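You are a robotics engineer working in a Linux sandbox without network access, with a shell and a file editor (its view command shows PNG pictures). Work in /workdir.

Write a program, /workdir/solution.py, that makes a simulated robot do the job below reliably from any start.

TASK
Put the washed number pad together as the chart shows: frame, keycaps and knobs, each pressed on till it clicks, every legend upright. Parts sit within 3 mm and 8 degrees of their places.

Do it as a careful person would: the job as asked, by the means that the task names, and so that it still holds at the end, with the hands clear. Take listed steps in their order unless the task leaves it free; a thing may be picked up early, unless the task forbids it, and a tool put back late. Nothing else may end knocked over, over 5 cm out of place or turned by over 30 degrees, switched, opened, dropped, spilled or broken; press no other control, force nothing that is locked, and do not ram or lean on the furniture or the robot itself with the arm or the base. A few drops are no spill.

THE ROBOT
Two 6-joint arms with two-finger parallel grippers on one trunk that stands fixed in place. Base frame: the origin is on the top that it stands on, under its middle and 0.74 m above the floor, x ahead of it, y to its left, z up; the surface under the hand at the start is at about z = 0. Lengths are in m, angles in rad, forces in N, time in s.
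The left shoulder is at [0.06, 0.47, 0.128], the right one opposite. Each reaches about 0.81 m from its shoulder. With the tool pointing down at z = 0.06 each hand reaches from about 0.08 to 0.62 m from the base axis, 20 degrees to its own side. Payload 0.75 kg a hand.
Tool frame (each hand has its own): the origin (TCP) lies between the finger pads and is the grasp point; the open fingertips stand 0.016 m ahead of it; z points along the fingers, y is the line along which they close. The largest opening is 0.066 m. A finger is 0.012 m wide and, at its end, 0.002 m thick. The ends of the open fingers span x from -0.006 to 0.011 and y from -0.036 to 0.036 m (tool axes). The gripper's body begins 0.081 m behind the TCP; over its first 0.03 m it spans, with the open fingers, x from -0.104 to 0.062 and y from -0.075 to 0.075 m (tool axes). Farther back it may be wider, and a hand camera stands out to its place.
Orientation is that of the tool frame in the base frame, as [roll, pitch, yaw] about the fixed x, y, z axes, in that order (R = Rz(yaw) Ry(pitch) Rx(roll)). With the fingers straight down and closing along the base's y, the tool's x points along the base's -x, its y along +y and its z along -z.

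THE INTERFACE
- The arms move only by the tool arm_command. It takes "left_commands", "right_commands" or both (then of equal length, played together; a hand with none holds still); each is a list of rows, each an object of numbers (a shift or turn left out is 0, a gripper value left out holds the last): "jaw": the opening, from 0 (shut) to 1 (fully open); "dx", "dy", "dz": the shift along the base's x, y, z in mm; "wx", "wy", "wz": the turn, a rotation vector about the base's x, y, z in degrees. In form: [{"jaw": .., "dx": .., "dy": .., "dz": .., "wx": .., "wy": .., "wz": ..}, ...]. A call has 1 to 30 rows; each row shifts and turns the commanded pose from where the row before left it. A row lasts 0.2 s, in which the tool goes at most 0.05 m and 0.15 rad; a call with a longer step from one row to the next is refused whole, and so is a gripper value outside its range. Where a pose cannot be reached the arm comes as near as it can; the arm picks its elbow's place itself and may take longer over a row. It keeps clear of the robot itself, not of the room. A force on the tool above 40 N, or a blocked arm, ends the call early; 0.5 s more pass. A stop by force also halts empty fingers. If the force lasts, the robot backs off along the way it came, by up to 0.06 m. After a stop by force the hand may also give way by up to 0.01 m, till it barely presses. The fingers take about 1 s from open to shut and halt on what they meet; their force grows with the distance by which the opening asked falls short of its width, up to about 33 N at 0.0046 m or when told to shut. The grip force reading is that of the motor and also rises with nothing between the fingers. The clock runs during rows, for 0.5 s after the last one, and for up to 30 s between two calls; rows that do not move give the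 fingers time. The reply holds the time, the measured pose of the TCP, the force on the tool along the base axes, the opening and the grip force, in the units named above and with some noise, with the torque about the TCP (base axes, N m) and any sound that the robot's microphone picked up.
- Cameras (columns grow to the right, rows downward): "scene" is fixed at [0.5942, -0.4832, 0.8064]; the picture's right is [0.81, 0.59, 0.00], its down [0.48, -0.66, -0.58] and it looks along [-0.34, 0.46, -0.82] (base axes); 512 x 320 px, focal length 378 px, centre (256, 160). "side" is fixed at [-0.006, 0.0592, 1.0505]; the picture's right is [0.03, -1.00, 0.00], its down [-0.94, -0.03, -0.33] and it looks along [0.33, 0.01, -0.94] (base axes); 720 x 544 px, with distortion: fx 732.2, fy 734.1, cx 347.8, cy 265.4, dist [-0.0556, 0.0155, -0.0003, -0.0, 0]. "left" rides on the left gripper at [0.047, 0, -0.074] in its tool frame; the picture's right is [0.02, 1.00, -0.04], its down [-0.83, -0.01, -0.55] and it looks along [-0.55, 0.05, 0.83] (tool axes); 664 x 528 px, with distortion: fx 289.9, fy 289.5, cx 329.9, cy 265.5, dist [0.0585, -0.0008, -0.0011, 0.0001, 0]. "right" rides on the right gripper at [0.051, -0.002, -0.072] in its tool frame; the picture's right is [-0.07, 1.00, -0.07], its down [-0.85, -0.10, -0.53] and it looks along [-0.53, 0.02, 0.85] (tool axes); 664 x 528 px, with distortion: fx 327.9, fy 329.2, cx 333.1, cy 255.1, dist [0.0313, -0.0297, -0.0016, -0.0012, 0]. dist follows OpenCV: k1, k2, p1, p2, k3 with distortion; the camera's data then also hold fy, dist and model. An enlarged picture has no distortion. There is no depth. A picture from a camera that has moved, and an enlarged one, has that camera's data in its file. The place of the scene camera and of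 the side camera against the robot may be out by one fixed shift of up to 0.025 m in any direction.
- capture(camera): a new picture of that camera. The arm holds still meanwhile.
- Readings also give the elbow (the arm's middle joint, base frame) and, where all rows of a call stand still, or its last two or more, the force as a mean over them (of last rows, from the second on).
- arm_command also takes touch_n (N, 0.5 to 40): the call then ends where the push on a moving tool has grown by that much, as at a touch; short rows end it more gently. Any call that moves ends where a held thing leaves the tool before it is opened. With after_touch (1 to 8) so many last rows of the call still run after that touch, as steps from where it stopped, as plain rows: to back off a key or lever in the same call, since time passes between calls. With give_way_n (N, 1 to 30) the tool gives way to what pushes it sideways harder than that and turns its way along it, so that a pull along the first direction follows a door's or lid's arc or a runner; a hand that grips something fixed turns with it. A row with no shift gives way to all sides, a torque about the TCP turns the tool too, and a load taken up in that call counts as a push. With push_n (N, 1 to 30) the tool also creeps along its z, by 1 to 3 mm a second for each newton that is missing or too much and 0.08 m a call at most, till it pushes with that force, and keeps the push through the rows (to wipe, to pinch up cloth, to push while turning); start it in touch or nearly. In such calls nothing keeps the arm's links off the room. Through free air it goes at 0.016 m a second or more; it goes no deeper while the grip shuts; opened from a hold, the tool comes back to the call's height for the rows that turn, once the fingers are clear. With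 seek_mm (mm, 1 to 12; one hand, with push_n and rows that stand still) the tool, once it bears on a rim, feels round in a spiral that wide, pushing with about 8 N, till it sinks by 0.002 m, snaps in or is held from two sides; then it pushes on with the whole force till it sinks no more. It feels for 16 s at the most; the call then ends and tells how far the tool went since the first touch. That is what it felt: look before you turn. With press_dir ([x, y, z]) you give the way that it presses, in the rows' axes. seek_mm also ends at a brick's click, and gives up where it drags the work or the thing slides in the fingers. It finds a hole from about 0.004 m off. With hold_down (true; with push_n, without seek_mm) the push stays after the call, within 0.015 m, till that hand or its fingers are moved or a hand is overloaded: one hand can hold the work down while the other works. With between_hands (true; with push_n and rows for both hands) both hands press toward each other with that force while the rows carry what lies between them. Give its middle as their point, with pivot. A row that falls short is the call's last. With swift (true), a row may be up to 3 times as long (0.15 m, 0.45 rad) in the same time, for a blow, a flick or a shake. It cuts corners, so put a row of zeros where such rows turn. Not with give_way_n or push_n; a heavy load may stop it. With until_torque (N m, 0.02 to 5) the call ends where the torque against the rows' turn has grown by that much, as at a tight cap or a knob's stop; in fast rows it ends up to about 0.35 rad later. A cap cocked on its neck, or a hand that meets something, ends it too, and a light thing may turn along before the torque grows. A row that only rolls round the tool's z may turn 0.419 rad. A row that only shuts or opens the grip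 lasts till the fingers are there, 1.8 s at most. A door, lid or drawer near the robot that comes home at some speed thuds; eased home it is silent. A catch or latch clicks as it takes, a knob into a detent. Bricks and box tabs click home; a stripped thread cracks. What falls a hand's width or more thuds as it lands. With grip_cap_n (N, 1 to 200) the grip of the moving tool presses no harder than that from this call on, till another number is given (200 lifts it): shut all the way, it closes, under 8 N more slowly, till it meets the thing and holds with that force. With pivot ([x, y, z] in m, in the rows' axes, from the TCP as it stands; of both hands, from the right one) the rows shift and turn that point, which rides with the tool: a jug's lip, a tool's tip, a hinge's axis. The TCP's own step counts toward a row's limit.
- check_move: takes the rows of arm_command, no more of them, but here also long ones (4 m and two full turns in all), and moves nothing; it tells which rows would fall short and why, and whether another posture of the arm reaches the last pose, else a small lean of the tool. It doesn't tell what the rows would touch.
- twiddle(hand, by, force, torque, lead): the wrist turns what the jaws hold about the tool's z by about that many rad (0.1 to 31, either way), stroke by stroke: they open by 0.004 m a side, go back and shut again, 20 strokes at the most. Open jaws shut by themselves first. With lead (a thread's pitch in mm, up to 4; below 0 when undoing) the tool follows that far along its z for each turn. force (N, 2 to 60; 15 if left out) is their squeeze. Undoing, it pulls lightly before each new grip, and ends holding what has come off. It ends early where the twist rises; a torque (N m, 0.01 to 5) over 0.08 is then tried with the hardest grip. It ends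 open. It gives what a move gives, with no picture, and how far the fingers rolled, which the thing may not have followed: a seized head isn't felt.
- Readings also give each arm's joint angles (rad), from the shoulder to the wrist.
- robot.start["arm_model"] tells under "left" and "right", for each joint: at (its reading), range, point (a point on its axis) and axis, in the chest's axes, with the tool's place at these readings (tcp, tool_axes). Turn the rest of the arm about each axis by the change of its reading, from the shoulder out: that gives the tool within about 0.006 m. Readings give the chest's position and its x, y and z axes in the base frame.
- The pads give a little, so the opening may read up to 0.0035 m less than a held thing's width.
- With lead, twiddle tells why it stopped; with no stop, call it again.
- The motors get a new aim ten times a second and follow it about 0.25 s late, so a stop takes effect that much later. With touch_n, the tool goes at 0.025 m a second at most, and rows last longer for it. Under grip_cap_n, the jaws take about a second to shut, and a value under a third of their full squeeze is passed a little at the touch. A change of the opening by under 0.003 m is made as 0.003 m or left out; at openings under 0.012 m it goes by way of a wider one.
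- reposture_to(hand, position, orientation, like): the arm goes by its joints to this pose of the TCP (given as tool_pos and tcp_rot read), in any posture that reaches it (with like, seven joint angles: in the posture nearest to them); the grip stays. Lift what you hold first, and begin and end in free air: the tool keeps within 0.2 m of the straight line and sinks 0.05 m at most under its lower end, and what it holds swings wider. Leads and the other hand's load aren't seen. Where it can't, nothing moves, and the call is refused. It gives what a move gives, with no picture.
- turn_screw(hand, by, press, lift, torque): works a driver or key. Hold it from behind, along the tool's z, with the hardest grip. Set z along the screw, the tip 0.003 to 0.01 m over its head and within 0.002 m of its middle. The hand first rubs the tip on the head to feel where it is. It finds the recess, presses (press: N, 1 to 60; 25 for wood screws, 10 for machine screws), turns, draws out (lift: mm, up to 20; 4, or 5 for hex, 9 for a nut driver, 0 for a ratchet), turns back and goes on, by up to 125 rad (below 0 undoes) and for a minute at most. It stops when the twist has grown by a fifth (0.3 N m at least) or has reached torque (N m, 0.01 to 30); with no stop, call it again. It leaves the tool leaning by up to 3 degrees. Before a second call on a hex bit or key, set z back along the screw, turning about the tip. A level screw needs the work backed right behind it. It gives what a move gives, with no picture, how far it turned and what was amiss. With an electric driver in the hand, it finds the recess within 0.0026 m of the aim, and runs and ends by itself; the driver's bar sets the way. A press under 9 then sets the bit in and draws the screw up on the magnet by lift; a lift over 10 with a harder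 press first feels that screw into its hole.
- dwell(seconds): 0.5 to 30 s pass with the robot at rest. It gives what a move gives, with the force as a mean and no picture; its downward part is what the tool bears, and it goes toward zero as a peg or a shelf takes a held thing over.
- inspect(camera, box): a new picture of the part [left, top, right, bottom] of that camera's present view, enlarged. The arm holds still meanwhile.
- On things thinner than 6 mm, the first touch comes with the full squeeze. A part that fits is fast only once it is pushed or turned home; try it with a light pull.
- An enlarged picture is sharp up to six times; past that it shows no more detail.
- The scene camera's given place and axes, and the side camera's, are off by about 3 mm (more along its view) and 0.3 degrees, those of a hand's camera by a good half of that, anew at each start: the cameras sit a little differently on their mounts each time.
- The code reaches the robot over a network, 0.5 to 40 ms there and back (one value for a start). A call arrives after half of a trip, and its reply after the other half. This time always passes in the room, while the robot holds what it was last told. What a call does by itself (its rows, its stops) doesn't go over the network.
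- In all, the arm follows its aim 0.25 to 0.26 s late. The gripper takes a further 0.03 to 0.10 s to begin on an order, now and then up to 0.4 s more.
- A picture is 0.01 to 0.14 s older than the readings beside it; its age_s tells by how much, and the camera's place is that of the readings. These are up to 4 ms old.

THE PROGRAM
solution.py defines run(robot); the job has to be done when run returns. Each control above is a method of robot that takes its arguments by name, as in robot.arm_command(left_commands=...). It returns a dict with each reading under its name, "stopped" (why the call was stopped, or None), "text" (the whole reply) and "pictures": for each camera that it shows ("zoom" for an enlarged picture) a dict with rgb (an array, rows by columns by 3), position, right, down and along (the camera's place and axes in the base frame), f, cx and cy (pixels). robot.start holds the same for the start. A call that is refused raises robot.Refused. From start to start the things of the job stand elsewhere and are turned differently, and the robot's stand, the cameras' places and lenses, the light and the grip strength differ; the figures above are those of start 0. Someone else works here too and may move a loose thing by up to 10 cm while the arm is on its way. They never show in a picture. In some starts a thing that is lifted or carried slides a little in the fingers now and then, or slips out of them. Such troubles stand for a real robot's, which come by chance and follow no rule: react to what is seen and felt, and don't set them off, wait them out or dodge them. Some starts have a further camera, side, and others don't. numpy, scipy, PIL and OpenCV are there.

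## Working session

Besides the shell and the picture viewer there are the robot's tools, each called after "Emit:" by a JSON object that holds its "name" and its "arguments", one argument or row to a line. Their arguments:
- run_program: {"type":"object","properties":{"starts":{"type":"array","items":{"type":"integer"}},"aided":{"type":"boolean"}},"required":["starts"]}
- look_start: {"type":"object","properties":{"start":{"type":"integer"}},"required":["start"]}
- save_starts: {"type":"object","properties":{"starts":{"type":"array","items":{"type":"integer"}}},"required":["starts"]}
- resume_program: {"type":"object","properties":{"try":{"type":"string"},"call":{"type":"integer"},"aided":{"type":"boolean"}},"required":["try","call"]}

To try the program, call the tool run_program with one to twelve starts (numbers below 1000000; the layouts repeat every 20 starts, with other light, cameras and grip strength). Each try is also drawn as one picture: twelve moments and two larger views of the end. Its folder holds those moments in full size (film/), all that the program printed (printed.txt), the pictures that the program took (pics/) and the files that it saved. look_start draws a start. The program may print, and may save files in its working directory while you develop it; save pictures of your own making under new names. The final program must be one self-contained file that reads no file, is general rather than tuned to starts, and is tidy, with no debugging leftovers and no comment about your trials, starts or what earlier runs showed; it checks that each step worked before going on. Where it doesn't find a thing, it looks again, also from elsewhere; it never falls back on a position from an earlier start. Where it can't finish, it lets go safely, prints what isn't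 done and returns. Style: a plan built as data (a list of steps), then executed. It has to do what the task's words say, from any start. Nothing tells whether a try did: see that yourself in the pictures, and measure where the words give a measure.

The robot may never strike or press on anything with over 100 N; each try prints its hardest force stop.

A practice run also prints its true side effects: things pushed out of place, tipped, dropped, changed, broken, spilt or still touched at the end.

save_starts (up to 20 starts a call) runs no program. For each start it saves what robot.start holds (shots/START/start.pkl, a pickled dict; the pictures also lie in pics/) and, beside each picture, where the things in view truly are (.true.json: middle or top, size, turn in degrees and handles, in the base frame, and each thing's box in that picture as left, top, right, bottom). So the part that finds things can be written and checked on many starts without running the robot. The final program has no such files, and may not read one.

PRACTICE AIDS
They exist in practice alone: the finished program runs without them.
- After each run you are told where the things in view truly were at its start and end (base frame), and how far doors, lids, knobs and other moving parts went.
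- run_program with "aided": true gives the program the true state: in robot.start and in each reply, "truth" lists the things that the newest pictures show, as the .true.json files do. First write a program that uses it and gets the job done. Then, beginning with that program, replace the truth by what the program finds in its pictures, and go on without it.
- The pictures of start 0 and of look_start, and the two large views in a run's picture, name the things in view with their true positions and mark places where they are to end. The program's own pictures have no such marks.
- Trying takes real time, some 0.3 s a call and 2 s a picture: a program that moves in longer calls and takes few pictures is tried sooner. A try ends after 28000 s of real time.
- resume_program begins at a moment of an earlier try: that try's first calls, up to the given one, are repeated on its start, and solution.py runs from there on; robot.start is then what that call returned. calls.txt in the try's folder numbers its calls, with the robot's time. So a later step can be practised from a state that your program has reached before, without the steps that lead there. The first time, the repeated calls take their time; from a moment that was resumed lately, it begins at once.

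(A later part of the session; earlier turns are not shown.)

```bash
cd /workdir && cat src/d_arm.py
```

```text
# ---------------------------------------------------------------- an arm

class Trouble(Exception):
    """A step didn't go as it should."""


class Arm:
    """An arm with its gripper and camera. Its poses are true ones: `offsets` corrects the joints' readings.

    Friction lets each joint trail its aim by anything from `low` to `high`; the aims make up for that.
    """

    SLACK = np.array([0.3, 2.1, 0.8, 0.3, 0.5, 0.35]) * DEG
    STIFFNESS = 200.0

    def __init__(self, robot, name):
        self.robot, self.name, self.reading = robot, name, robot.start
        model, joints = robot.start["arm_model"][name], [0, 1, 3, 4, 5, 6]
        shoulder, elbow, wrist = np.array(model["point"])[[1, 3, 5]]
        self.shoulder = shoulder + robot.start["chest position"]
        self.links = norm(np.diff([shoulder, elbow, wrist, model["tcp"]], axis=0))
        bend = np.arccos(unit(elbow - shoulder)[2]) - model["at"][1]
        self.limits = np.array(model["range"])[joints] + np.array([[0, bend, -bend, 0, 0, 0]]).T
        self.optics = robot.start["pictures"][name]
        axes = Rotation.from_matrix(np.transpose([self.optics[axis] for axis in ("right", "down", "along")]))
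        self.lens = inv(self.read_pose()) @ pose(axes.as_matrix(), self.optics["position"])
        self.offsets, self.table_tint = np.zeros(6), np.zeros(2)
        self.start_afresh()

    def start_afresh(self):
        self.aim = self.read_pose()
        self.low = -self.SLACK / 2

    def pin_aim(self):
        """Makes the robot's own aim equal to ours: rows only tell it differences."""
        self.reading = self.robot.reposture_to(
            hand=self.name, position=self.aim[:3, 3].tolist(), like=self.read("joint angles").tolist(),
            orientation=Rotation.from_matrix(self.aim[:3, :3]).as_euler("xyz").tolist())
        self.low = self.lag() - self.SLACK / 2

    def read(self, what):
        return np.array(self.reading[f"{self.name}_{what}"])

    def read_pose(self):
        return pose(Rotation.from_euler("xyz", self.read("tcp_rot")).as_matrix(), self.read("tool_pos"))

    def joints(self):
        return self.ik(self.read_pose()) + self.offsets

    def tool(self):
        return self.fk(self.joints())

    def gap(self):
        return float(self.read("finger_gap"))

    def elbow_and_wrist(self, q):
        pitches = np.array([q[1], q[1] + q[2]])
        links = np.c_[np.sin(pitches), [0, 0], np.cos(pitches)] * self.links[:2, None]
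        return self.shoulder + np.cumsum(links, 0) @ rz(q[0]).T

    def fk(self, q):
        R = rz(q[0]) @ rot([0, q[1] + q[2], 0]) @ rz(q[3]) @ rot([0, q[4], 0]) @ rz(q[5])
        return pose(R, self.elbow_and_wrist(q)[1] + self.links[2] * R[:, 2])

    def ik(self, T):
        upper, fore, hand = self.links
        wrist = T[:3, 3] - hand * T[:3, 2] - self.shoulder
        heading = np.arctan2(wrist[1], wrist[0])
        elbow = np.arccos(np.clip((wrist @ wrist - upper ** 2 - fore ** 2) / (2 * upper * fore), -1, 1))
        lift = np.arctan2(norm(wrist[:2]), wrist[2]) - np.arctan2(fore * np.sin(elbow), upper + fore * np.cos(elbow))
        M = (rz(heading) @ rot([0, lift + elbow, 0])).T @ T[:3, :3]
        return np.array([heading, lift, elbow, np.arctan2(M[1, 2], M[0, 2]), np.arccos(np.clip(M[2, 2], -1, 1)),
                         np.arctan2(M[2, 1], -M[2, 0])])

    def reaches(self, q, reserve=1.0):
        inside = np.all(q > self.limits[:, 0] + 0.15 * reserve) and np.all(q < self.limits[:, 1] - 0.15 * reserve)
        return inside and q[2] > 0.36 * reserve and q[4] > 0.3 * reserve

    def rows(self, aims, split=True):
        """The rows that lead through these aims, and the aim that they end at."""
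        rows, at = [], self.aim
        for aim in aims:
            step = np.r_[(aim - at)[:3, 3] / MM, rotvec(aim[:3, :3] @ at[:3, :3].T) / DEG]
            count = split * int(max(norm(step[:3]) / 48, norm(step[3:]) / 8.4)) + 1
            step = np.round(step / count, 1)
            rows += [dict(zip(("dx", "dy", "dz", "wx", "wy", "wz"), step.tolist())) for _ in range(count)]
            at = pose(rot(step[3:] * DEG * count) @ at[:3, :3], at[:3, 3] + step[:3] * MM * count)
        return rows, at

    def accepts(self, path):
        """Asks the robot whether it can go through these joint angles."""
        picks = np.unique(np.round(np.linspace(0, len(path) - 1, 28)).astype(int))
        rows, _ = self.rows([self.fk(path[i] - self.offsets) for i in picks], split=False)
        return "short" not in self.robot.check_move(**{self.name + "_commands": rows})["text"]

    def send(self, aims, gap=None, **options):
        rows, self.aim = self.rows(aims)
        if gap is not None:
            rows[0]["jaw"] = float(np.clip(gap / WIDE, 0, 1))
        for first in range(0, len(rows), 30):
            self.reading = self.robot.arm_command(**{self.name + "_commands": rows[first:first + 30]}, **options)
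            if self.reading["stopped"] or "out of reach" in self.reading["text"]:
                self.start_afresh()
                raise Trouble(f"the {self.name} arm stopped: {self.reading['stopped'] or 'out of reach'}")

    def lag(self):
        return self.ik(self.aim) + self.offsets - self.joints()

    def drive(self, aims, gap=None):
        """Sends aims through free air, and learns from the joints that moved where their slack ends."""
        before, last = self.joints(), [self.ik(aim) for aim in [self.aim] + aims][-5:]
        self.send(aims, gap)
        moved, lag = self.joints() - before, self.lag()
        rose = np.where(len(aims) > 4, lag > self.low + self.SLACK / 2, moved > 0)
        sure = (abs(moved) > 0.08 * DEG) & ((last[-1] > last[0]) == rose)
        self.low = np.where(sure, lag - self.SLACK * rose, np.clip(self.low, lag - self.SLACK, lag))

    def aims_for(self, path):
        """The aims that lead through these joint angles, first taking up the slack of each joint that has to move."""
        at, lead, aims = self.joints(), np.clip(self.lag(), self.low, self.low + self.SLACK), []
        for q in path:
            moves = abs(q - at) > 0.05 * DEG
            lead = np.where(moves, self.low + self.SLACK * (q > at), lead)
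            aims += [] if aims else [at + lead]
            at = np.where(moves, q, at)
            aims.append(at + lead)
        return [self.fk(q - self.offsets) for q in aims]

    def follow(self, path, gap=None):
        self.drive(self.aims_for(path), gap)

    def line(self, T, gap=None):
        start = self.tool()
        way, turn = (T - start)[:3, 3], rotvec(T[:3, :3] @ start[:3, :3].T)
        count = int(max(norm(way) / (12 * MM), norm(turn) / (5 * DEG))) + 3
        shares = np.sin(np.arange(1, count + 1) / count * np.pi / 2)
        self.follow([self.ik(pose(rot(turn * u) @ start[:3, :3], start[:3, 3] + way * u)) for u in shares], gap)

    def jacobian(self, q, point):
        return np.array([act(self.fk(q + d), point) - act(self.fk(q), point) for d in np.eye(6) * 1e-5]).T / 1e-5

    def nudge(self, way, point=TIP, height_weight=0.3):
        """Shifts a point of the tool by a few millimetres. It doesn't turn the aim, as small turns come out roughly."""
        q, lag = self.joints(), self.lag()
        axes = rz(q[0])
        per_metre = np.array([self.ik(shift(*axis * 1e-4) @ self.aim) - self.ik(self.aim) for axis in axes.T]) / 1e-4
        J = self.jacobian(q, point)
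        grid = np.stack(np.meshgrid(*[np.linspace(-1, 1, n) for n in (33, 21, 33)]), -1).reshape(-1, 3)
        best = np.linalg.lstsq(per_metre.T[:3], (self.low + self.SLACK / 2 - lag)[:3], rcond=None)[0] + way @ axes
        for span in ([8, 6, 20], [1, 0.6, 2]):
            steps = best + grid * span * MM
            lags, cost = lag + steps @ per_metre, 1e-4 * norm(steps) ** 2
            for doubt in (-0.04, 0.04):
                moves = lags - np.clip(lags, self.low - doubt * self.SLACK, self.low + (1 + doubt) * self.SLACK)
                cost += norm((moves @ J.T - way) * [1, 1, height_weight]) ** 2
            best = steps[cost.argmin()]
        self.drive([shift(*axes @ best * u) @ self.aim for u in (0.5, 0.8, 0.95, 1)])

    def miss(self, T, point=TIP):
        """The way from where that point of the tool is to where it would be at T."""
        return act(T, point) - act(self.tool(), point)

    def settle(self, T, sideways=0.5 * MM, height=1 * MM, point=TIP, tries=8):
        for _ in range(tries):
            way = self.miss(T, point)
            if norm(way[:2]) < sideways and abs(way[2]) < height:
                break
            self.nudge(way, point, sideways / height)
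            sideways, height = sideways * 1.1, height * 1.1

    def press(self, T, force, point=TIP):
        """Goes down to T, or stays lower, and pushes straight down with that force. Tells whether something snapped."""
        q = self.ik(shift(z=min(0, -self.miss(T, point)[2])) @ T)
        bend = -self.jacobian(q, point)[2] * force / self.STIFFNESS
        sinks = np.clip((self.ik(shift(z=-MM) @ self.fk(q)) - q) / (0.02 * DEG), -1, 1)
        goal, start = q - self.offsets + self.low + self.SLACK * (1 + sinks) / 2 + bend, self.ik(self.aim)
        self.send([self.fk(start + (goal - start) * u) for u in (0.35, 0.7, 1, 1)])
        return any(sound in self.reading["text"] for sound in ("snap", "click"))

    def open_to(self, gap, **options):
        self.send([self.aim] * 3, gap, **options)

    def picture(self, corner, share, gap):
        """An enlarged part of the camera's view, given in shares of the whole, with fingers at that gap masked."""
        size = np.array(self.optics["rgb"].shape[1::-1])
        box = [int(v) for v in (*(size * corner), *(size * np.add(corner, share)))]
        view = View(self.robot.inspect(camera=self.name, box=box)["pictures"]["zoom"], self.tool() @ self.lens)
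        view.arm, view.joints = self, self.joints() - self.offsets
        for hull in () if gap is None else finger_hulls(gap):
            view.hide(act(self.tool(), hull))
        return view

    def look(self, points, squeeze=0.0):
        """A picture enlarged round these points. `squeeze` is how far the pads give; None leaves the fingers in."""
        size = np.array(self.optics["rgb"].shape[1::-1])
        X = act(inv(self.tool() @ self.lens), points)
        px = X[:, :2] / np.maximum(X[:, 2:], 0.01) * self.optics["f"] + [self.optics["cx"], self.optics["cy"]]
        px = np.clip(px / size, 0, [1, 0.6])
        share = np.clip(np.ptp(px, axis=0).max(), 1 / 6, 1)
        corner = np.clip((px.max(0) + px.min(0) - share) / 2, 0, 1 - share)
        return self.picture(corner, share, None if squeeze is None else self.gap() + squeeze)

    def look_round(self):
        """Three pictures side by side, of all that shows in front of the fingers."""
        return [self.picture((left, 0), 0.37, self.gap()) for left in (0, 0.315, 0.63)]

    def find_fingertips(self):
        """Corrects the camera's place on the hand by where it sees the open fingertips."""
        tool, shape = self.tool(), fingertips(self.gap())
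        tips = [act(tool, [4 * MM, side * self.gap() / 2, 16 * MM]) for side in (-1, 1)]
        views = [self.look([tip + 4 * MM * UP], None) for tip in tips]
        rays = [unit(view.rays(view.project(tip) + hunt(view, shape, [tool], 5 * MM, 0.15 * MM)[0][1]))
                for view, tip in zip(views, tips)]
        across = [np.eye(3) - np.outer(ray, ray) for ray in rays]
        way = np.linalg.solve(sum(across), sum(A @ (views[0].pose[:3, 3] - tip) for A, tip in zip(across, tips)))
        seen, share = fit(views, shape, shift(*way) @ tool, np.array([0.01] * 3 + [0.002] * 3), (10, 5, 3, 2))
        way = act(inv(tool) @ seen, TIP) - TIP
        if share < 0.6 or norm(way) > 10 * MM:
            return False
        self.lens = shift(*-way) @ self.lens
        return True
```

```bash
cd /workdir && cat src/e_room.py src/f_survey.py src/g_bench.py
```

```text
# ---------------------------------------------------------------- keeping clear

class Room:
    """What stands in the arms' way: the chart, the walls, the camera pole, the arms' own bases, and the pad."""

    POLE = np.array([0.02, 0.0])
    CHART_SLOPE = 60 * DEG
    WAYS = ring(1, n=72)[np.r_[0:4, 50:72]]

    def __init__(self):
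        self.table = 0.0
        self.chart, self.chart_width = None, 0.0
        self.bounds = np.ones(len(self.WAYS))
        self.pad = None

    def from_chart(self, points):
        if self.chart is None:
            return np.ones(points.shape[:-1])
        x, y, z = np.moveaxis(act(inv(self.chart), points), -1, 0)
        sides = np.array([z * np.cos(self.CHART_SLOPE) - x * np.sin(self.CHART_SLOPE),
                          abs(y) - self.chart_width / 2, z - 0.63 * self.chart_width])
        return sides.max(0)

    def from_walls(self, points):
        """Walls may stand beyond the table, ahead and to the right; a sill may jut out over its far edge."""
        return (self.bounds - 0.05 * self.WAYS[:, 0] - points @ self.WAYS.T).min(-1)

    def from_robot(self, arm, points):
        def from_post(middle, radius, height):
            return np.maximum(norm(points[..., :2] - middle) - radius, points[..., 2] - height)

        leaning = self.POLE - np.maximum(points[..., 2:] - 0.1, 0) * [0.2, 0]
        return np.min([from_post(self.POLE, 0.045, 0.11), from_post(leaning, 0.03, 1),
                       from_post(arm.shoulder[:2], 0.075, 0.17)], 0)

    def from_pad(self, points):
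        if self.pad is None:
            return np.ones(points.shape[:-1])
        return (abs(act(inv(self.pad), points) - [0, 0.012, -0.03]) - [0.05, 0.07, 0.05]).max(-1)

    def clearances(self, arm, q, load=()):
        """How far hand, forearm and load (points in the tool frame) are from furniture, the robot and the pad."""
        points = act(arm.fk(q), np.vstack([HAND, *load]))
        forearm = np.linspace(*arm.elbow_and_wrist(q), 6)
        furniture = min(self.from_chart(points).min(), self.from_chart(forearm).min() - 0.04, self.from_walls(points).min())
        return np.array([furniture, self.from_robot(arm, points).min(), self.from_pad(points).min()])

    def routes(self, arm, start, goal, load=()):
        """Yields free paths between two postures: round the shoulder, with ever larger detours."""
        def polar(q):
            x, y, z = act(arm.fk(q), TIP) - arm.shoulder
            return np.array([q[0] + wrap(np.arctan2(y, x) - q[0]), np.hypot(x, y), z])

        def along(u, detour):
            heading, radius, z = a + (b - a) * u + np.r_[0, detour] * np.sin(np.pi * min(2 * u, 2 - 2 * u, 0.5))
            R = arm.fk(start + (goal - start) * u)[:3, :3]
            return pose(R, arm.shoulder + rz(heading) @ [radius, 0, z]) @ shift(*-TIP)

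        a, b = polar(start), polar(goal)
        ends = np.minimum(self.clearances(arm, start, load), self.clearances(arm, goal, load))
        wanted = np.minimum(ends - 2 * MM, [0.03, 0.025, 0.008])
        detours = [(out, up) for out in (0, -0.03, -0.07, -0.12, -0.2, 0.04, 0.1) for up in (0, 0.02, 0.05, 0.1, 0.2)]
        for detour in sorted(detours, key=lambda d: abs(d[0]) + 2 * d[1]):
            shares = np.linspace(0, 1, 33)
            poses = [along(u, detour) for u in shares]
            postures = [arm.ik(T) for T in poses[1:-1]]
            if all(arm.reaches(q, 0.5) and np.all(self.clearances(arm, q, load) > wanted) for q in postures):
                rows = np.cumsum([0] + [max(norm((B - A)[:3, 3]) / 0.036, norm(rotvec(B[:3, :3] @ A[:3, :3].T)) / 0.13)
                                        for A, B in zip(poses, poses[1:])])
                count = int(rows[-1]) + 1
                stops = np.r_[np.arange(1, count), count - np.array([0.4, 0.1, 0])] * rows[-1] / count
                yield [arm.ik(along(u, detour)) for u in np.interp(stops, rows, shares)]

    def route(self, arm, T, load=(), then=()):
        """The first free path to T that the robot itself accepts, also with the poses that are to follow."""
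        for _, path in zip(range(4), self.routes(arm, arm.joints(), arm.ik(T), load)):
            if arm.accepts(path + [arm.ik(after) for after in then]):
                return path
        return None


# ---------------------------------------------------------------- finding things from above

def tint(rgb):
    """How red and how blue each pixel is against its green."""
    logs = np.log(rgb + 6)
    return logs[..., ::2] - logs[..., 1:2]


def disc(radius):
    return cv2.getStructuringElement(cv2.MORPH_ELLIPSE, (2 * int(radius) + 1,) * 2)


class Mosaic:
    """Views laid together on a level plane. `red` and `blue` are tints against the table's."""

    GRAIN = 2 * MM

    def __init__(self, views, z):
        x, y = np.meshgrid(np.arange(-0.1, 0.72, self.GRAIN), np.arange(-0.62, 0.62, self.GRAIN), indexing="ij")
        self.points = np.dstack([x, y, np.full_like(x, z)])
        layers, steepest = np.zeros((*x.shape, 3), np.float32), np.zeros(x.shape)
        for view in views:
            px = view.project(self.points)
            steep = sample(view.clear, px, cv2.BORDER_CONSTANT) / norm(view.pose[:3, 3] - self.points)
            better = steep > steepest
            rgb = cv2.blur(view.rgb, (3, 3))
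            layers[better] = sample(np.dstack([tint(rgb) - view.arm.table_tint, cv2.dilate(view.rgb[..., 0], disc(2))]), px)[better]
            steepest[better] = steep[better]
        self.red, self.blue, self.glow = np.moveaxis(layers, -1, 0)
        self.bare = (steepest > 0) & (self.red + self.blue < 0.17) & (self.red < 0.3)
        self.covered = (steepest > 0) & ~self.bare

    def peak(self, score):
        at = np.unravel_index(score.argmax(), score.shape)
        return score[at], self.points[at]

    def switches(self):
        """How plainly a field of small red spots on a dark ground shows, and its middle."""
        spots = (self.red > 0.7) & (cv2.morphologyEx(self.glow, cv2.MORPH_TOPHAT, disc(3)) > 0.3 * self.glow)
        return self.peak(cv2.GaussianBlur(spots.astype(np.float32), (0, 0), 0.03 / self.GRAIN))

    def chart(self):
        """The pose of the middle of the chart's lower edge, and its width, or None."""
        row, column = np.indices(self.bare.shape, np.float32)
        before_print = np.roll(cv2.blur((self.red > 0.7).astype(np.float32), (60, 50)), -25, 0) > 0.02
        before_print = (0.6 + 0.4 * before_print) * (self.points[..., 0] > 0.25)
        best = (0.2, None)
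        for slope in np.tan(np.arange(-30, 30.1, 0.5) * DEG):
            skewed = np.dstack([column, row - slope * self.points[..., 1] / self.GRAIN])
            bare, covered = (sample(mask.astype(np.float32), skewed, cv2.BORDER_CONSTANT) for mask in (self.bare, self.covered))
            edge = np.mean([np.roll(bare, n, 0) * np.roll(covered, -n, 0) for n in (1, 2, 4, 7, 10, 13)], 0)
            score, middle = self.peak(cv2.blur(edge, (200, 1), borderType=cv2.BORDER_CONSTANT) * before_print)
            if score > best[0]:
                best = (score, slope, middle, np.roll(covered, -5, 0)[self.points[:, 0, 0] == middle[0]])
        if best[1] is None:
            return None
        _, slope, middle, behind = best
        _, labels = cv2.connectedComponents(cv2.morphologyEx((behind > 0.5).astype(np.uint8), cv2.MORPH_CLOSE, np.ones((1, 5))))
        y = self.points[0, :, 1]
        ends = y[np.isin(labels[0], labels[0, abs(y - middle[1]) < 0.18]) & (labels[0] > 0)][[0, -1]]
        ends = np.clip(ends, middle[1] + np.array([-0.26, 0.2]), middle[1] + np.array([-0.2, 0.26]))
        centre = [middle[0] - slope * ends.mean(), ends.mean(), middle[2]]
        return pose(rz(np.arctan(slope)), centre), np.ptp(ends) * np.hypot(1, slope)

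    def table_bounds(self):
        """How far the bare table is seen to reach along each of Room.WAYS."""
        bare = cv2.morphologyEx(self.bare.astype(np.uint8), cv2.MORPH_OPEN, disc(6))[::3, ::3] > 0
        return (self.points[::3, ::3][bare] @ Room.WAYS.T).max(0)

    def frame(self, frame, allowed):
        """The rough pose of the blue frame, or None."""
        blue = ((self.blue - np.maximum(self.red, 0) > 0.3) & allowed).astype(np.float32)
        found = []
        for yaw in np.arange(0, 360, 6) * DEG:
            stencil = np.zeros((121, 121), np.float32)
            for loop, value in ((frame.outer * 1.15, -0.4), (frame.outer, 1), (frame.window, -0.4)):
                cv2.fillConvexPoly(stencil, np.round((loop @ rz(yaw).T)[:, 1::-1] / self.GRAIN + 60).astype(np.int32), value)
            score, middle = self.peak(cv2.filter2D(blue, -1, stencil / (stencil > 0).sum(), borderType=cv2.BORDER_CONSTANT))
            found.append((score, pose(rz(yaw), middle)))
        score, T = max(found, key=lambda item: item[0])
        return T if score > 0.35 else None

    def blobs(self, allowed):
        """Places where a small part may lie: small things on the table, and small bright ones on anything else."""
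        bright = self.glow > 1.7 * cv2.morphologyEx(self.glow, cv2.MORPH_OPEN, disc(7)) + 5
        places = []
        for mask, least in ((cv2.morphologyEx(self.covered.astype(np.uint8), cv2.MORPH_OPEN, disc(1)), 30),
                            (cv2.dilate((bright & self.covered).astype(np.uint8), disc(1)), 8)):
            _, _, stats, centres = cv2.connectedComponentsWithStats(mask * allowed)
            for area, (column, row) in zip(stats[:, 4], centres):
                if least < area < 400:
                    place = self.points[0, 0] + np.array([row, column, 0]) * self.GRAIN
                    if all(norm(place - other) > 14 * MM for other in places):
                        places.append(place)
        return places


def identify(view, place, parts):
    """Which of these caps and knobs stands upright near that place: (how surely, part, pose), or None."""
    found, outlines = [], {}
    for part in parts:
        if isinstance(part, Cap):
            kind = tuple(part.stretch)
            if kind not in outlines:
                yaws = np.arange(0, 180 if any(kind) else 90, 6) * DEG
                outlines[kind] = locate(view, part.outline, shift(*place), yaws, 8 * MM)[0]
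            likeness, T = part.read(view, outlines[kind])
            found.append((likeness, part, T))
        else:
            T, share = locate(view, part.shape, shift(*place), [0], 8 * MM)
            found.append((min(share, part.likeness(view, T)) - 0.15, part, T))
    best = max(found, key=lambda item: item[0])
    return best if best[0] > 0.6 else None


# ---------------------------------------------------------------- the bench: where things are

class Bench:
    """Both arms, the room, and what is known of the pad and the loose parts."""

    LOOKOUTS = [(0.25, 0), (0.36, 0), (0.36, -17), (0.36, -32), (0.14, 0), (0.03, 0)]

    def __init__(self, robot):
        self.arms = [Arm(robot, "left"), Arm(robot, "right")]
        self.room, self.unit, self.parts = Room(), 0.97 * MM, {}
        self.parked = set()

    def move(self, arm, T, gap=None, load=()):
        path = self.room.route(arm, T, load)
        if path is None:
            raise Trouble(f"the {arm.name} arm has no free way")
        arm.follow(path, gap)

    def park(self, arm):
        if arm not in self.parked:
            self.move(arm, hold([0.28, arm.shoulder[1] * 0.92, 0.22], 0), WIDE)
            self.parked.add(arm)

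    def use(self, arm):
        self.park(self.arms[arm is self.arms[0]])
        self.parked.discard(arm)

    def lookout(self, arm, x, lean, aside=0.24):
        return hold([x, np.sign(arm.shoulder[1]) * aside, 0.27], 0, lean * DEG)

    def wake(self):
        for arm in self.arms:
            arm.line(self.lookout(arm, *self.LOOKOUTS[0]), WIDE)
            arm.pin_aim()
            for aside in (0.15, 0.3, 0.2):
                if arm.find_fingertips():
                    break
                arm.line(self.lookout(arm, 0.3, 0, aside))

    def overview(self, aside=0.24):
        """Pictures of the whole table, by both arms."""
        views = []
        for arm in self.arms:
            self.use(arm)
            own = []
            for x, lean in self.LOOKOUTS:
                self.move(arm, self.lookout(arm, x, lean, aside), WIDE)
                own += arm.look_round()
            arm.table_tint = np.median(np.vstack([tint(v.rgb[::8, ::8][v.clear[::8, ::8] > 0]) for v in own]), 0)
            views += own
        return views

    def peer(self, arm, point, distance, yaw=None, margin=0.02):
        """Brings the camera to that distance from a point, as nearly over it as the arm can. Tells whether it could."""
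        self.use(arm)
        heading = np.arctan2(*(point - arm.shoulder)[1::-1])
        yaw = -arm.joints()[5] if yaw is None else yaw
        options = [(tilt + 0.3 * abs(turn), way, tilt * DEG, turn * DEG) for tilt in (0, 12, 24, 36, 48, 60)
                   for way in heading + np.arange(8 if tilt else 1) * np.pi / 4 for turn in (0, 25, -25, 60, -60, 120, -120, 180)]
        for _, way, tilt, turn in sorted(options):
            R = rz(way) @ rot([0, -tilt, 0]) @ rz(heading + yaw + turn - way) @ rot([0, np.pi, 0])
            T = pose(R, point) @ shift(*-arm.lens[:3, 3]) @ shift(0.14 * distance, 0, -distance)
            q = arm.ik(T)
            if arm.reaches(q) and self.room.clearances(arm, q)[:2].min() > margin:
                path = self.room.route(arm, T)
                if path:
                    arm.follow(path)
                    return True
        return False

    def spot_pad(self, views):
        """Finds the bare pad from above, to a centimetre or two."""
        spots = {arm: Mosaic([v for v in views if v.arm is arm], 0.025).switches() for arm in self.arms}
        middle = max(spots.values(), key=lambda spot: spot[0])[1] - 0.007 * UP
        for arm in sorted(self.arms, key=lambda arm: norm(arm.shoulder - middle)):
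            if self.peer(arm, middle, 0.33, 0, 0.04):
                view = arm.look(middle + ring(0.12))
                pad, share = locate(view, pad_shape(self.unit), shift(*middle), np.arange(0, 360, 5) * DEG, 0.06, 0.05)
                if share > 0.6:
                    return level(pad)
        return None

    def calibrate(self):
        """Looks at the pad from many sides, and solves for the joints' offsets and the pad's pose and size."""
        sights, pad = [], self.room.pad
        for number, arm in enumerate(self.arms):
            guess, doubt = pad, 0.04
            for distance, yaw in ((0.26, 0), (0.2, -80), (0.17, -150), (0.15, 0), (0.17, 75), (0.2, 150)):
                if self.peer(arm, pad[:3, 3], distance, yaw * DEG, 0.04):
                    view = arm.look(act(guess, ring(0.075 + doubt, 0, (0, 0.012))))
                    seen, share = locate(view, pad_shape(self.unit), guess, np.arange(-16, 17, 4) * DEG, doubt, 0.04, 0.06)
                    if share > 0.7:
                        sights.append((number, view.joints, inv(view.pose) @ seen))
                        guess, doubt = seen, 0.025
        if len(sights) < 4:
            raise Trouble("the pad doesn't show clearly")

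        def misses(x):
            truth = pad @ pose(rz(x[15]), x[12:15])
            found = [x[:12] / np.tile([0.004, 0.005, 0.005, 0.02, 0.02, 0.1], 2)]
            for number, joints, seen in sights:
                arm = self.arms[number]
                camera = arm.fk(joints + x[6 * number:6 * number + 6]) @ arm.lens
                off = inv(truth) @ camera @ pose(seen[:3, :3], seen[:3, 3] * (1 + x[16]))
                found += [off[:3, 3] / (0.4 * MM), rotvec(off[:3, :3]) / 0.003]
            return np.concatenate(found)

        x = least_squares(misses, np.zeros(17), loss="soft_l1", x_scale="jac").x
        self.arms[0].offsets, self.arms[1].offsets = x[:6], x[6:12]
        self.unit *= 1 + x[16]
        self.room.pad = pad @ pose(rz(x[15]), x[12:15])
        self.room.table = self.room.pad[2, 3] - PLATE_HEIGHT * self.unit

    def map_room(self, views):
        mosaic = Mosaic(views, self.room.table)
        self.room.bounds, chart = mosaic.table_bounds(), mosaic.chart()
        if chart:
            self.room.chart, self.room.chart_width = chart

    def survey(self):
        self.wake()
        for aside in (0.24, 0.15, 0.3):
            views = self.overview(aside)
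            self.map_room(views)
            self.room.pad = self.spot_pad(views)
            if self.room.pad is not None:
                break
        else:
            raise Trouble("the pad isn't to be seen")
        self.calibrate()
        for view in views:
            view.pose = view.arm.fk(view.joints + view.arm.offsets) @ view.arm.lens
        self.map_room(views)
        parts = [Frame(self.unit), *(Cap(key, self.unit) for key in KEYS), *(Knob(name, self.unit) for name in SHAFTS)]
        self.parts = {part.name: part for part in parts}
        self.take_stock(views)

    def fitted(self):
        return [part for part in self.parts.values() if part.fast]

    def loose(self):
        return [part for part in self.parts.values() if not part.fast]

    def take_stock(self, views):
        """Notes where the loose parts stand, from pictures of the whole table."""
        room, frame = self.room, self.parts["frame"]
        mosaic = Mosaic(views, room.table + 8 * MM)
        allowed = (room.from_chart(mosaic.points) > 0) & (room.from_pad(mosaic.points) > 0)
        for part in self.loose():
            part.pose = None
        T = None if frame.fast else mosaic.frame(frame, allowed)
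        if T is not None:
            frame.pose = shift(z=-8 * MM) @ T
            allowed &= frame.distance(T, mosaic.points) > 2 * MM
        allowed &= (room.from_walls(mosaic.points) > -0.02) & (mosaic.points[..., 0] > -0.04)
        for arm in self.arms:
            allowed &= room.from_robot(arm, mosaic.points) > 0
        sorts, sightings = list(self.parts.values())[1:-1], []
        for place in mosaic.blobs(allowed):
            showing = [view for view in views if view.shows(place + ring(15 * MM)).all()]
            for view in sorted(showing, key=lambda view: norm(view.pose[:3, 3] - place))[:2]:
                sighting = identify(view, place - 8 * MM * UP, sorts)
                sightings += [sighting] if sighting else []
                if sighting and sighting[0] > 0.9:
                    break
        for _, part, T in sorted(sightings, key=lambda item: -item[0]):
            alike = [self.parts[name] for name in SHAFTS] if part.name in SHAFTS else [part]
            missing = [part for part in alike if not part.fast and part.pose is None]
            if missing and self.room_round(T[None, :3, 3], None) > 0:
                missing[0].pose = pose(rz(yaw_of(T)), T[:3, 3])

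    def room_round(self, points, but):
        """How far these points are from all parts but one, seen from above."""
        return min([part.distance(part.pose, points).min() for part in self.parts.values()
                    if part is not but and part.pose is not None], default=1.0)

    def search(self, part):
        for aside in (0.24, 0.15, 0.3):
            self.take_stock(self.overview(aside))
            if part.pose is not None:
                return
        raise Trouble(f"{part.name} isn't to be seen")

    def note_pad(self, pad):
        self.room.pad = pad
        for part in self.fitted():
            part.pose = part.seat(pad, part.home)

    def see_pad(self, arm, part=None, radius=8 * MM, turn=4):
        """Measures the pad from where the arm is; `part` may hide some of it. Tells whether it was there."""
        view = arm.look(act(self.room.pad, ring(0.085 + radius, 0.01, (0, 0.012))))
        for solid in part.solids if part else ():
            view.hide(act(part.pose, solid + unit(solid - solid.mean(0)) * 1.5 * MM))
        pad, share = locate(view, pad_shape(self.unit, self.fitted()), level(self.room.pad),
                            np.arange(-turn, turn + 1, 4) * DEG, radius)
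        if share > 0.5:
            self.note_pad(pad)
        return share > 0.5

    def search_pad(self, arm):
        for yaw in (0, 90, -60):
            if self.peer(arm, self.room.pad[:3, 3], 0.34, yaw * DEG) and self.see_pad(arm, None, 0.12, 180):
                return
        raise Trouble("the pad isn't to be seen")
```

```bash
cd /workdir && cat src/h_job.py dev/dbg.py dev/x6.py dev/show.py
```

```text
# ---------------------------------------------------------------- the job

class Grip:
    """A way to hold a part: `tool` is the tool's pose in the part's frame."""

    def __init__(self, arm, point, yaw, lean, width):
        self.arm, self.lean, self.width, self.tool = arm, lean, width, hold(point, yaw, lean)
        self.take_cost = self.seat_cost = np.inf
        self.seat_turn = 0.0

    def fingers(self, T, spare):
        return act(T @ self.tool, [TIP + [x, side * (self.width / 2 + spare), 0] for side in (-1, 1) for x in (-0.006, 0.006)])


def above(T):
    return shift(z=14 * MM) @ T


def hover(T):
    return shift(z=18 * MM) @ T @ shift(z=-12 * MM)


class Job(Bench):
    LEANS = np.array([0, 10, -10, 18, -18, 26, -26, 35, -35, 45, -45]) * DEG
    PRESS_FORCES = (8, 17, 24, 30)
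    TRIES = 8

    # -------- choosing how to hold a part

    def strain(self, arm, T):
        """How awkward it is to work at T; infinite where it can't be done."""
        q = arm.ik(T)
        if not (arm.reaches(q) and arm.reaches(arm.ik(hover(T)), 0.8)):
            return np.inf
        furniture, body, _ = self.room.clearances(arm, q)
        if furniture < 6 * MM or body < -15 * MM:
            return np.inf
        return max(0, 0.03 - furniture) / 0.008 + max(0, 0.03 - body) / 0.012 + max(0, 0.6 - q[2]) * 4

    def can_reach(self, arm, T):
        """Near its own body, the robot has the last word."""
        if self.room.clearances(arm, arm.ik(T))[1] > 0.04:
            return True
        self.use(arm)
        return self.room.route(arm, hover(T), then=[T, shift(z=-4 * MM) @ T]) is not None

    def grips(self, part, skews=(0,)):
        pad, grips = self.room.pad, []
        for arm in self.arms:
            for point, yaw, width, cost in part.grips():
                for lean in self.LEANS:
                    for skew in skews:
                        grip = Grip(arm, point + abs(np.sin(lean)) * part.lean_rise * UP, yaw + skew * DEG, lean, width)
                        T = part.pose @ grip.tool
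                        grip.take_cost = self.strain(arm, T) + abs(lean) / (25 * DEG) + abs(skew) / 15
                        grip.take_cost += 2 * (self.room_round(grip.fingers(part.pose, 7 * MM), part) < 2 * MM)
                        grip.take_cost += 2 * (self.room.from_pad(act(T, HAND)).min() < 0)
                        for turn in () if skew else part.turns:
                            seat = part.seat(pad, part.meets) @ pose(rz(turn))
                            in_view = act(inv(pad) @ seat @ grip.tool, [0.035, 0, 0.016]) - [0, 0.012, 0]
                            total = self.strain(arm, seat @ grip.tool) + cost + abs(lean) / (10 * DEG) + norm(in_view[:2]) / 0.06
                            if total < grip.seat_cost:
                                crowded = self.room_round(grip.fingers(seat, 4 * MM), part) < 0
                                grip.seat_cost, grip.seat_turn = total + 0.3 * crowded, turn
                        grips.append(grip)
        return grips

    def seat_tool(self, part, grip, z):
        return part.seat(self.room.pad, z) @ pose(rz(grip.seat_turn)) @ grip.tool

    def choose(self, part):
        """The grip to take a part with, and the pose to lay it down at first, if it can't go straight to its seat."""
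        def first(grips, cost, *checks):
            ranked = sorted((grip for grip in grips if cost(grip) < np.inf), key=lambda g: cost(g) + self.doubt(part))
            return next((grip for grip in ranked[:40] if all(check(grip) for check in checks)), None)

        def takes(grip):
            return self.can_reach(grip.arm, part.pose @ grip.tool)

        def seats(grip):
            return self.can_reach(grip.arm, self.seat_tool(part, grip, part.home))

        grips = self.grips(part)
        direct = first(grips, lambda grip: grip.take_cost + grip.seat_cost, takes, seats)
        best = min(grip.take_cost for grip in grips) + min(grip.seat_cost for grip in grips)
        if direct and direct.take_cost + direct.seat_cost < best + 3:
            return direct, None
        taking = (first(grips, lambda grip: grip.take_cost, takes)
                  or first(self.grips(part, (15, -15, 30, -30, 45)), lambda grip: grip.take_cost, takes))
        spot = self.free_spot(part, taking, sorted(grips, key=lambda grip: grip.seat_cost)[:4]) if taking else None
        if spot is not None:
            return taking, spot
        if direct:
            return direct, None
        raise Trouble(f"no arm can bring {part.name} to its place")

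    def doubt(self, part):
        """A random cost that grows with each failure, so that a retry goes about it differently."""
        return self.random.uniform(0, 0.7 * part.failures)

    def free_spot(self, part, grip, next_grips=()):
        """A clear pose on the table where this grip can leave the part and one of the next grips can take it."""
        room, found = self.room, []
        others = np.vstack([act(other.pose, other.corners()) for other in self.loose()
                            if other is not part and other.pose is not None] + [self.unknown])
        for x, y, yaw in np.ndindex(17, 29, 12):
            T = pose(rz(yaw * 30 * DEG), [0.1 + 0.02 * x, 0.02 * y - 0.28, room.table])
            outline = np.vstack([act(T, part.corners()), grip.fingers(T, 0.01)])
            free = min(part.distance(T, others).min(initial=1), room.from_pad(outline).min() - 0.005,
                       room.from_chart(outline).min() - 0.02, room.from_robot(grip.arm, outline).min() - 0.02)
            if free > 6 * MM:
                stretch = max(norm((act(T @ g.tool, TIP) - g.arm.shoulder)[:2]) for g in (grip, *next_grips[:1]))
                found.append((max(0, 0.03 - free) / 0.008 + max(0, stretch - 0.5) / 0.03
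                              + norm(T[:3, 3] - part.pose[:3, 3]) / 0.3, T))
        best = (np.inf, None)
        for cost, T in sorted(found, key=lambda item: item[0])[:1200]:
            def effort(g):
                return self.strain(g.arm, T @ g.tool) + 4 * (self.room_round(g.fingers(T, 8 * MM), part) < 3 * MM)

            if cost < best[0]:
                cost += effort(grip) + min([effort(g) + g.seat_cost - next_grips[0].seat_cost for g in next_grips], default=0)
                best = min(best, (cost, T), key=lambda item: item[0])
        return best[1]

    # -------- handling a part

    def see(self, arm, part, radius, turn, squeeze=0.0, tilt_doubt=0.01):
        """Measures a part near where it should be. Tells whether it was there."""
        view = arm.look(act(part.pose, ring(part.radius() + radius, part.height / 2)), squeeze)
        T = part.measure(view, part.pose, radius, turn, tilt_doubt)
        if T is not None:
            part.pose = T
        return T is not None

    def see_in_hand(self, part, grip):
        arm = grip.arm
        part.pose = arm.tool() @ inv(grip.tool)
        if arm.gap() < grip.width / 3 or not self.see(arm, part, 6 * MM, 8, SQUEEZE, 0.02):
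            raise Trouble(f"{part.name} isn't in the hand as it should be")
        grip.tool = inv(part.pose) @ arm.tool()

    def take(self, part, grip):
        arm, expected = grip.arm, part.pose
        opening = grip.width + 14 * MM
        self.use(arm)
        self.move(arm, hover(expected @ grip.tool), opening)
        if not self.see(arm, part, 12 * MM, 10):
            part.pose = None
            raise Trouble(f"{part.name} isn't where it was")
        if abs(yaw_of(inv(expected) @ part.pose)) > 15 * DEG:
            raise Trouble(f"{part.name} is turned otherwise than it seemed")
        T = level(part.pose) @ grip.tool
        arm.line(above(T))
        arm.line(shift(z=MM) @ T)
        if arm.miss(T)[2] < -5 * MM:
            raise Trouble(f"the fingers don't get down beside {part.name}")
        arm.settle(T, 0.9 * MM, 0.7 * MM, tries=5)
        arm.open_to(0)
        if arm.gap() < grip.width / 3:
            raise Trouble(f"the fingers missed {part.name}")
        self.held = grip
        arm.line(above(T))
        arm.line(hover(T))

    def carry(self, part, grip, T):
        self.move(grip.arm, hover(T), load=[act(inv(grip.tool), part.corners())])

    def let_go(self, part, grip):
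        arm = grip.arm
        T = arm.tool()
        arm.open_to(max(arm.gap() + SQUEEZE + 1.2 * MM, 12.2 * MM))
        self.held = None
        arm.line(above(T))
        arm.line(hover(T), grip.width + 18 * MM)

    def lay_down(self, part, grip, spot):
        T = spot @ grip.tool
        self.carry(part, grip, T)
        grip.arm.line(shift(z=4 * MM) @ T)
        grip.arm.press(T, 1)
        self.let_go(part, grip)
        part.pose = spot
        if not self.see(grip.arm, part, 12 * MM, 45):
            part.pose = None

    def set_on_seat(self, part, grip):
        arm = grip.arm
        self.carry(part, grip, self.seat_tool(part, grip, part.hovers))
        self.see_in_hand(part, grip)
        if not self.see_pad(arm, part):
            self.search_pad(arm)
            raise Trouble("the pad has been moved")
        for z in part.stages:
            arm.line(self.seat_tool(part, grip, z))
            self.see_in_hand(part, grip)
            self.see_pad(arm, part)
            arm.settle(self.seat_tool(part, grip, z - MM), 0.4 * MM, MM, point=inv(grip.tool)[:3, 3])
        for z in (part.meets - 1.5 * MM, part.rests - part.travel * 0.6, part.rests - part.travel * 0.7, part.rests):
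            point = inv(grip.tool)[:3, 3]
            arm.nudge(arm.miss(self.seat_tool(part, grip, z), point), point, 0.5)
        self.let_go(part, grip)
        part.pose = part.seat(self.room.pad, part.rests)
        self.look_over(arm, part)

    def look_over(self, arm, part):
        if not self.see(arm, part, 8 * MM, 10, tilt_doubt=0.03):
            part.pose = None
            raise Trouble(f"{part.name} isn't on its seat")
        self.see_pad(arm, part)

    def on_seat(self, part):
        off = inv(part.seat(self.room.pad, part.rests)) @ part.pose
        upright = len(part.turns) > 1 or abs(yaw_of(off)) < 6 * DEG
        return upright and norm(off[:2, 3]) < 1.3 * MM and off[2, 3] < part.leeway

    def press_on(self, part, point):
        """Presses on a point of the part with shut fingers, harder and harder. Tells whether it snapped."""
        def tool(yaw, lean, z):
            corner = rz(yaw) @ rot([0, lean, 0]) @ [np.sign(lean) * 6 * MM, 0, 0]
            return part.seat(self.room.pad, z) @ hold(point - corner, yaw, lean)

        options = []
        for arm in self.arms:
            for yaw in np.arange(0, 360, 45) * DEG:
                for lean in self.LEANS:
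                    T = tool(yaw, lean, part.home)
                    cost = self.strain(arm, T) + abs(lean) / (10 * DEG) + norm(arm.ik(T) - arm.joints()) / 2
                    options += [(cost + self.doubt(part), arm, yaw, lean)] if cost < np.inf else []
        for _, arm, yaw, lean in sorted(options, key=lambda option: option[0]):
            if self.can_reach(arm, tool(yaw, lean, part.home - part.travel)):
                break
        else:
            raise Trouble(f"no arm can press on {part.name}")
        far = norm(arm.ik(tool(yaw, lean, part.rests)) - arm.joints()) > 0.3
        self.use(arm)
        self.move(arm, above(tool(yaw, lean, part.rests)), 0)
        if far and not self.see_pad(arm):
            raise Trouble("the pad isn't where it was")
        arm.line(tool(yaw, lean, part.rests + 4 * MM))
        arm.settle(tool(yaw, lean, part.rests + 3 * MM), 1.2 * MM, 2 * MM, tries=4)
        T = tool(yaw, lean, part.rests - part.travel)
        snapped = any(arm.press(T, force) for force in self.PRESS_FORCES)
        arm.line(above(T))
        arm.line(hover(T), 40 * MM)
        return arm, snapped

    def press_home(self, part):
        for point in part.press_points():
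            arm, snapped = self.press_on(part, point)
            if snapped:
                break
        self.look_over(arm, part)
        if not (snapped and self.on_seat(part)):
            raise Trouble(f"{part.name} didn't click")
        part.fast = True

    def recover(self, part):
        """Lays down what is still held, and gets the hands into free air."""
        grip, self.held = self.held, None
        for arm in self.arms:
            if act(arm.tool(), TIP)[2] < self.room.table + 0.06:
                arm.line(hover(arm.tool()))
        if grip and grip.arm.gap() < grip.width / 3:
            part.pose = None
        elif grip:
            self.held = grip
            self.lay_down(part, grip, self.free_spot(part, grip))

    # -------- the steps

    def mount(self, name):
        """Brings a part onto its seat and presses it till it clicks, going on from whatever state it is seen in."""
        part = self.parts[name]
        for _ in range(self.TRIES):
            try:
                if part.pose is None:
                    self.search(part)
                if not self.on_seat(part):
                    grip, spot = self.choose(part)
                    self.take(part, grip)
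                    if spot is not None:
                        self.lay_down(part, grip, spot)
                        continue
                    self.set_on_seat(part, grip)
                    if not self.on_seat(part):
                        raise Trouble(f"{name} sits askew")
                self.press_home(part)
                return
            except Trouble as trouble:
                print(trouble)
                part.failures += 1
                self.recover(part)

    def __init__(self, robot):
        super().__init__(robot)
        self.random, self.held, self.unknown = np.random.default_rng(0), None, np.zeros((0, 3))


# ---- development layer
import pickle, time, traceback
class Spy:
    def __init__(s,robot):
        s._r=robot; s.start=robot.start; s.Refused=robot.Refused; s.log=[]; s.n=0; s.truth=robot.start.get('truth'); s.tag=None; s.f=open('notes.txt','w')
    def __getattr__(s,name):
        def call(**k):
            r=getattr(s._r,name)(**k); s.n+=1
            if r.get('truth'): s.truth=r['truth']
            extra=[l for l in r['text'].split('\n') if not l.startswith(('t:','left_','right_','chest','taken','stops so far')) and 'joints allow' not in l and 'times;' not in l]
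            if (extra or r['stopped']) and not (name=='check_move' and 'short' not in r['text']): note('  ',name,r['stopped'],extra)
            s.log.append(dict(n=s.n,name=name,tag=s.tag,args=k,read={a:b for a,b in r.items() if a not in('pictures','truth')},pic={c:{a:b for a,b in p.items() if a!='rgb'} for c,p in r.get('pictures',{}).items()}))
            return r
        return call
    def thing(s,name): return [t for t in s.truth if t['name'].startswith(name)][0]
def fmt(a):
    if isinstance(a,np.ndarray): return '['+' '.join('%.1f'%v for v in a.ravel())+']'
    return '%.2f'%a if isinstance(a,(float,np.floating)) else str(a)
def note(*a): SPY.f.write('[%d] '%SPY.n+' '.join(map(fmt,a))+'\n'); SPY.f.flush()
def six(T): return np.r_[T[:3,3]/MM,rotvec(T[:3,:3])/DEG]
_look=Arm.picture
def look(self,*a,**k):
    v=_look(self,*a,**k); v.entry=SPY.log[-1]; v.entry.update(pose=v.pose.copy(),tool=self.tool(),q=self.joints()-self.offsets,lens=self.lens.copy(),arm=self.name,gap=self.gap(),fits=[]); return v
Arm.picture=look
_fit=fit
def fit(views,shape,T,*a,**k):
    T,share=_fit(views,shape,T,*a,**k)
    for v in views: v.entry['fits'].append((dict(vars(shape)),T,share)); v.entry['clear']=zlib.compress(v.clear.tobytes()); v.entry['pose']=v.pose.copy()
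    return T,share
_settle=Arm.settle
def settle(self,T,*a,**k):
    n=SPY.n; p=k.get('point',TIP); b=self.miss(T,p); _settle(self,T,*a,**k); note('    settle',b/MM,'->',self.miss(T,p)/MM,rotvec(T[:3,:3]@self.tool()[:3,:3].T)/DEG,SPY.n-n)
Arm.settle=settle
_run=run
def run(robot):
    global SPY
    SPY=Spy(robot); t0=time.time()
    try: _run(SPY)
    except Exception: note(traceback.format_exc()); print(traceback.format_exc()[-600:])
    note('real',time.time()-t0,'cpu',time.process_time())
    pickle.dump(dict(log=SPY.log,start={k:v for k,v in robot.start.items() if k!='pictures'}),open('log.pkl','wb'))
_ls=least_squares
def least_squares(*a,**k):
    r=_ls(*a,**k); note('cal',r.x[:12]/DEG,r.x[12:15]/MM,r.x[15]/DEG,r.x[16]*100,'n',(len(r.fun)-12)//6,'rms',r.fun[12:].reshape(-1,6).std(0)); return r
LAST=[0]
_locate=locate
def locate(view,shape,T,*a,**k):
    P,s=_locate(view,shape,T,*a,**k)
    LAST[0]=s
    if SPY.tag is None and s<.8: note('   loc',len(shape.ends),s,six(inv(T)@P))
    return P,s
_print=print
def print(*a): note('!!',*a)
def wrapm(cls,name,pre=None,post=None):
    f=getattr(cls,name)
    def g(self,*a,**k):
        if pre: pre(self,*a)
        r=f(self,*a,**k)
        if post: post(self,r,*a)
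        return r
    setattr(cls,name,g)
def _job(s,*a):
    global JOB; JOB=s; s.cur=None
wrapm(Job,'survey',_job)
def _mount(s,n): SPY.tag=n; s.cur=s.parts[n]; note('=====',n,'t',time.process_time())
wrapm(Job,'mount',_mount)
def _stock0(s,V):
    s._tag=SPY.tag; SPY.tag='quiet'
    for v in V: v.entry.update(pose=v.pose.copy(),tag='tile' if s._tag is None else 'tile%d'%SPY.n,tint=v.arm.table_tint,unit=s.unit,table=s.room.table,room=dict(vars(s.room)))
def _stock1(s,r,V):
    SPY.tag=s._tag; note('stock missing',[p.name for p in s.loose() if p.pose is None],'s',s.unit/MM)
    for v in V: v.entry['fits']=[]
wrapm(Job,'take_stock',_stock0,_stock1)
wrapm(Job,'choose',None,lambda s,r,p:note('choose',r[0].arm.name,'at',p.pose[:3,3]/MM,'pt',act(r[0].tool,TIP)/MM,'lean %d'%(r[0].lean/DEG),'cost',r[0].take_cost,r[0].seat_cost,None if r[1] is None else r[1][:2,3]/MM))
def rel(arm): return six(inv(JOB.cur.seat(JOB.room.pad,0)@pose(rz(JOB.held.seat_turn)))@arm.tool()@inv(JOB.held.tool))
def force(arm): return rz(-arm.joints()[0])@arm.read('wrist_force')
INS=[0]
wrapm(Arm,'settle',lambda s,*a:INS.__setitem__(0,1),lambda s,*a:INS.__setitem__(0,0))
wrapm(Arm,'nudge',None,lambda s,r,*a:note('    down',rel(s),'F',force(s)) if not INS[0] and JOB.held else None)
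wrapm(Arm,'press',None,lambda s,r,T,f,*a:note('    press',f,rz(-s.joints()[0])@-s.miss(T)/MM,'F',force(s),r))
wrapm(Arm,'open_to',None,lambda s,r,g:note('    gap',g/MM,s.gap()/MM))
wrapm(Job,'on_seat',None,lambda s,r,p:note('  on_seat',r,six(inv(p.seat(s.room.pad,0))@p.pose)) if norm((p.pose-s.room.pad)[:3,3])<.09 else None)
def _see0(s,arm,p,*a): s._was=p.pose
wrapm(Job,'see',_see0,lambda s,r,arm,p,*a:note('   see',r,six(inv(s._was)@p.pose),'share',LAST[0]))
def _pad0(s,*a): s._was=s.room.pad
wrapm(Job,'see_pad',_pad0,lambda s,r,*a:note('   pad',r,six(inv(s._was)@s.room.pad),'share',LAST[0]))
def run(robot):
    J=Job(robot); J.survey()
    J.TRIES=3
    for n in ('frame','5','4','Enter','left knob'): J.mount(n)
    _print([p.name for p in J.fitted()])
    for a in J.arms: J.park(a)
from t import *
# show.py RUN COLS WIDTH n n n ...  (n with suffix r = raw)
D=load(sys.argv[1]); E={e['n']:e for e in D['log']}; L=[]
for a in sys.argv[4:]:
    n=int(a.rstrip('r'))
    while 'p' not in E[n]: n-=1
    e=E[n]; v=mkview(e['p'],e.get('pose')); items=[]
    if e.get('fits') and not a.endswith('r'):
        v.clear=np.frombuffer(zlib.decompress(e['clear']),np.uint8).reshape(v.clear.shape); last={}
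        for d,T,sh in e['fits']:
            S=Shape(); S.__dict__.update(d); k=len(S.ends)
            if k not in last or sh>last[k][2]-.05: last[k]=(S,T,sh)
        items=[x[:2] for x in last.values()]
    im=draw(v,items,min(2.2,230/np.percentile(v.rgb,98))); cv2.putText(im,str(n),(5,28),0,1,(0,255,255),2); L.append(im)
w=int(sys.argv[3]); mont(L,int(sys.argv[2]),'/workdir/v/m.png',w,int(w*528/664))
```

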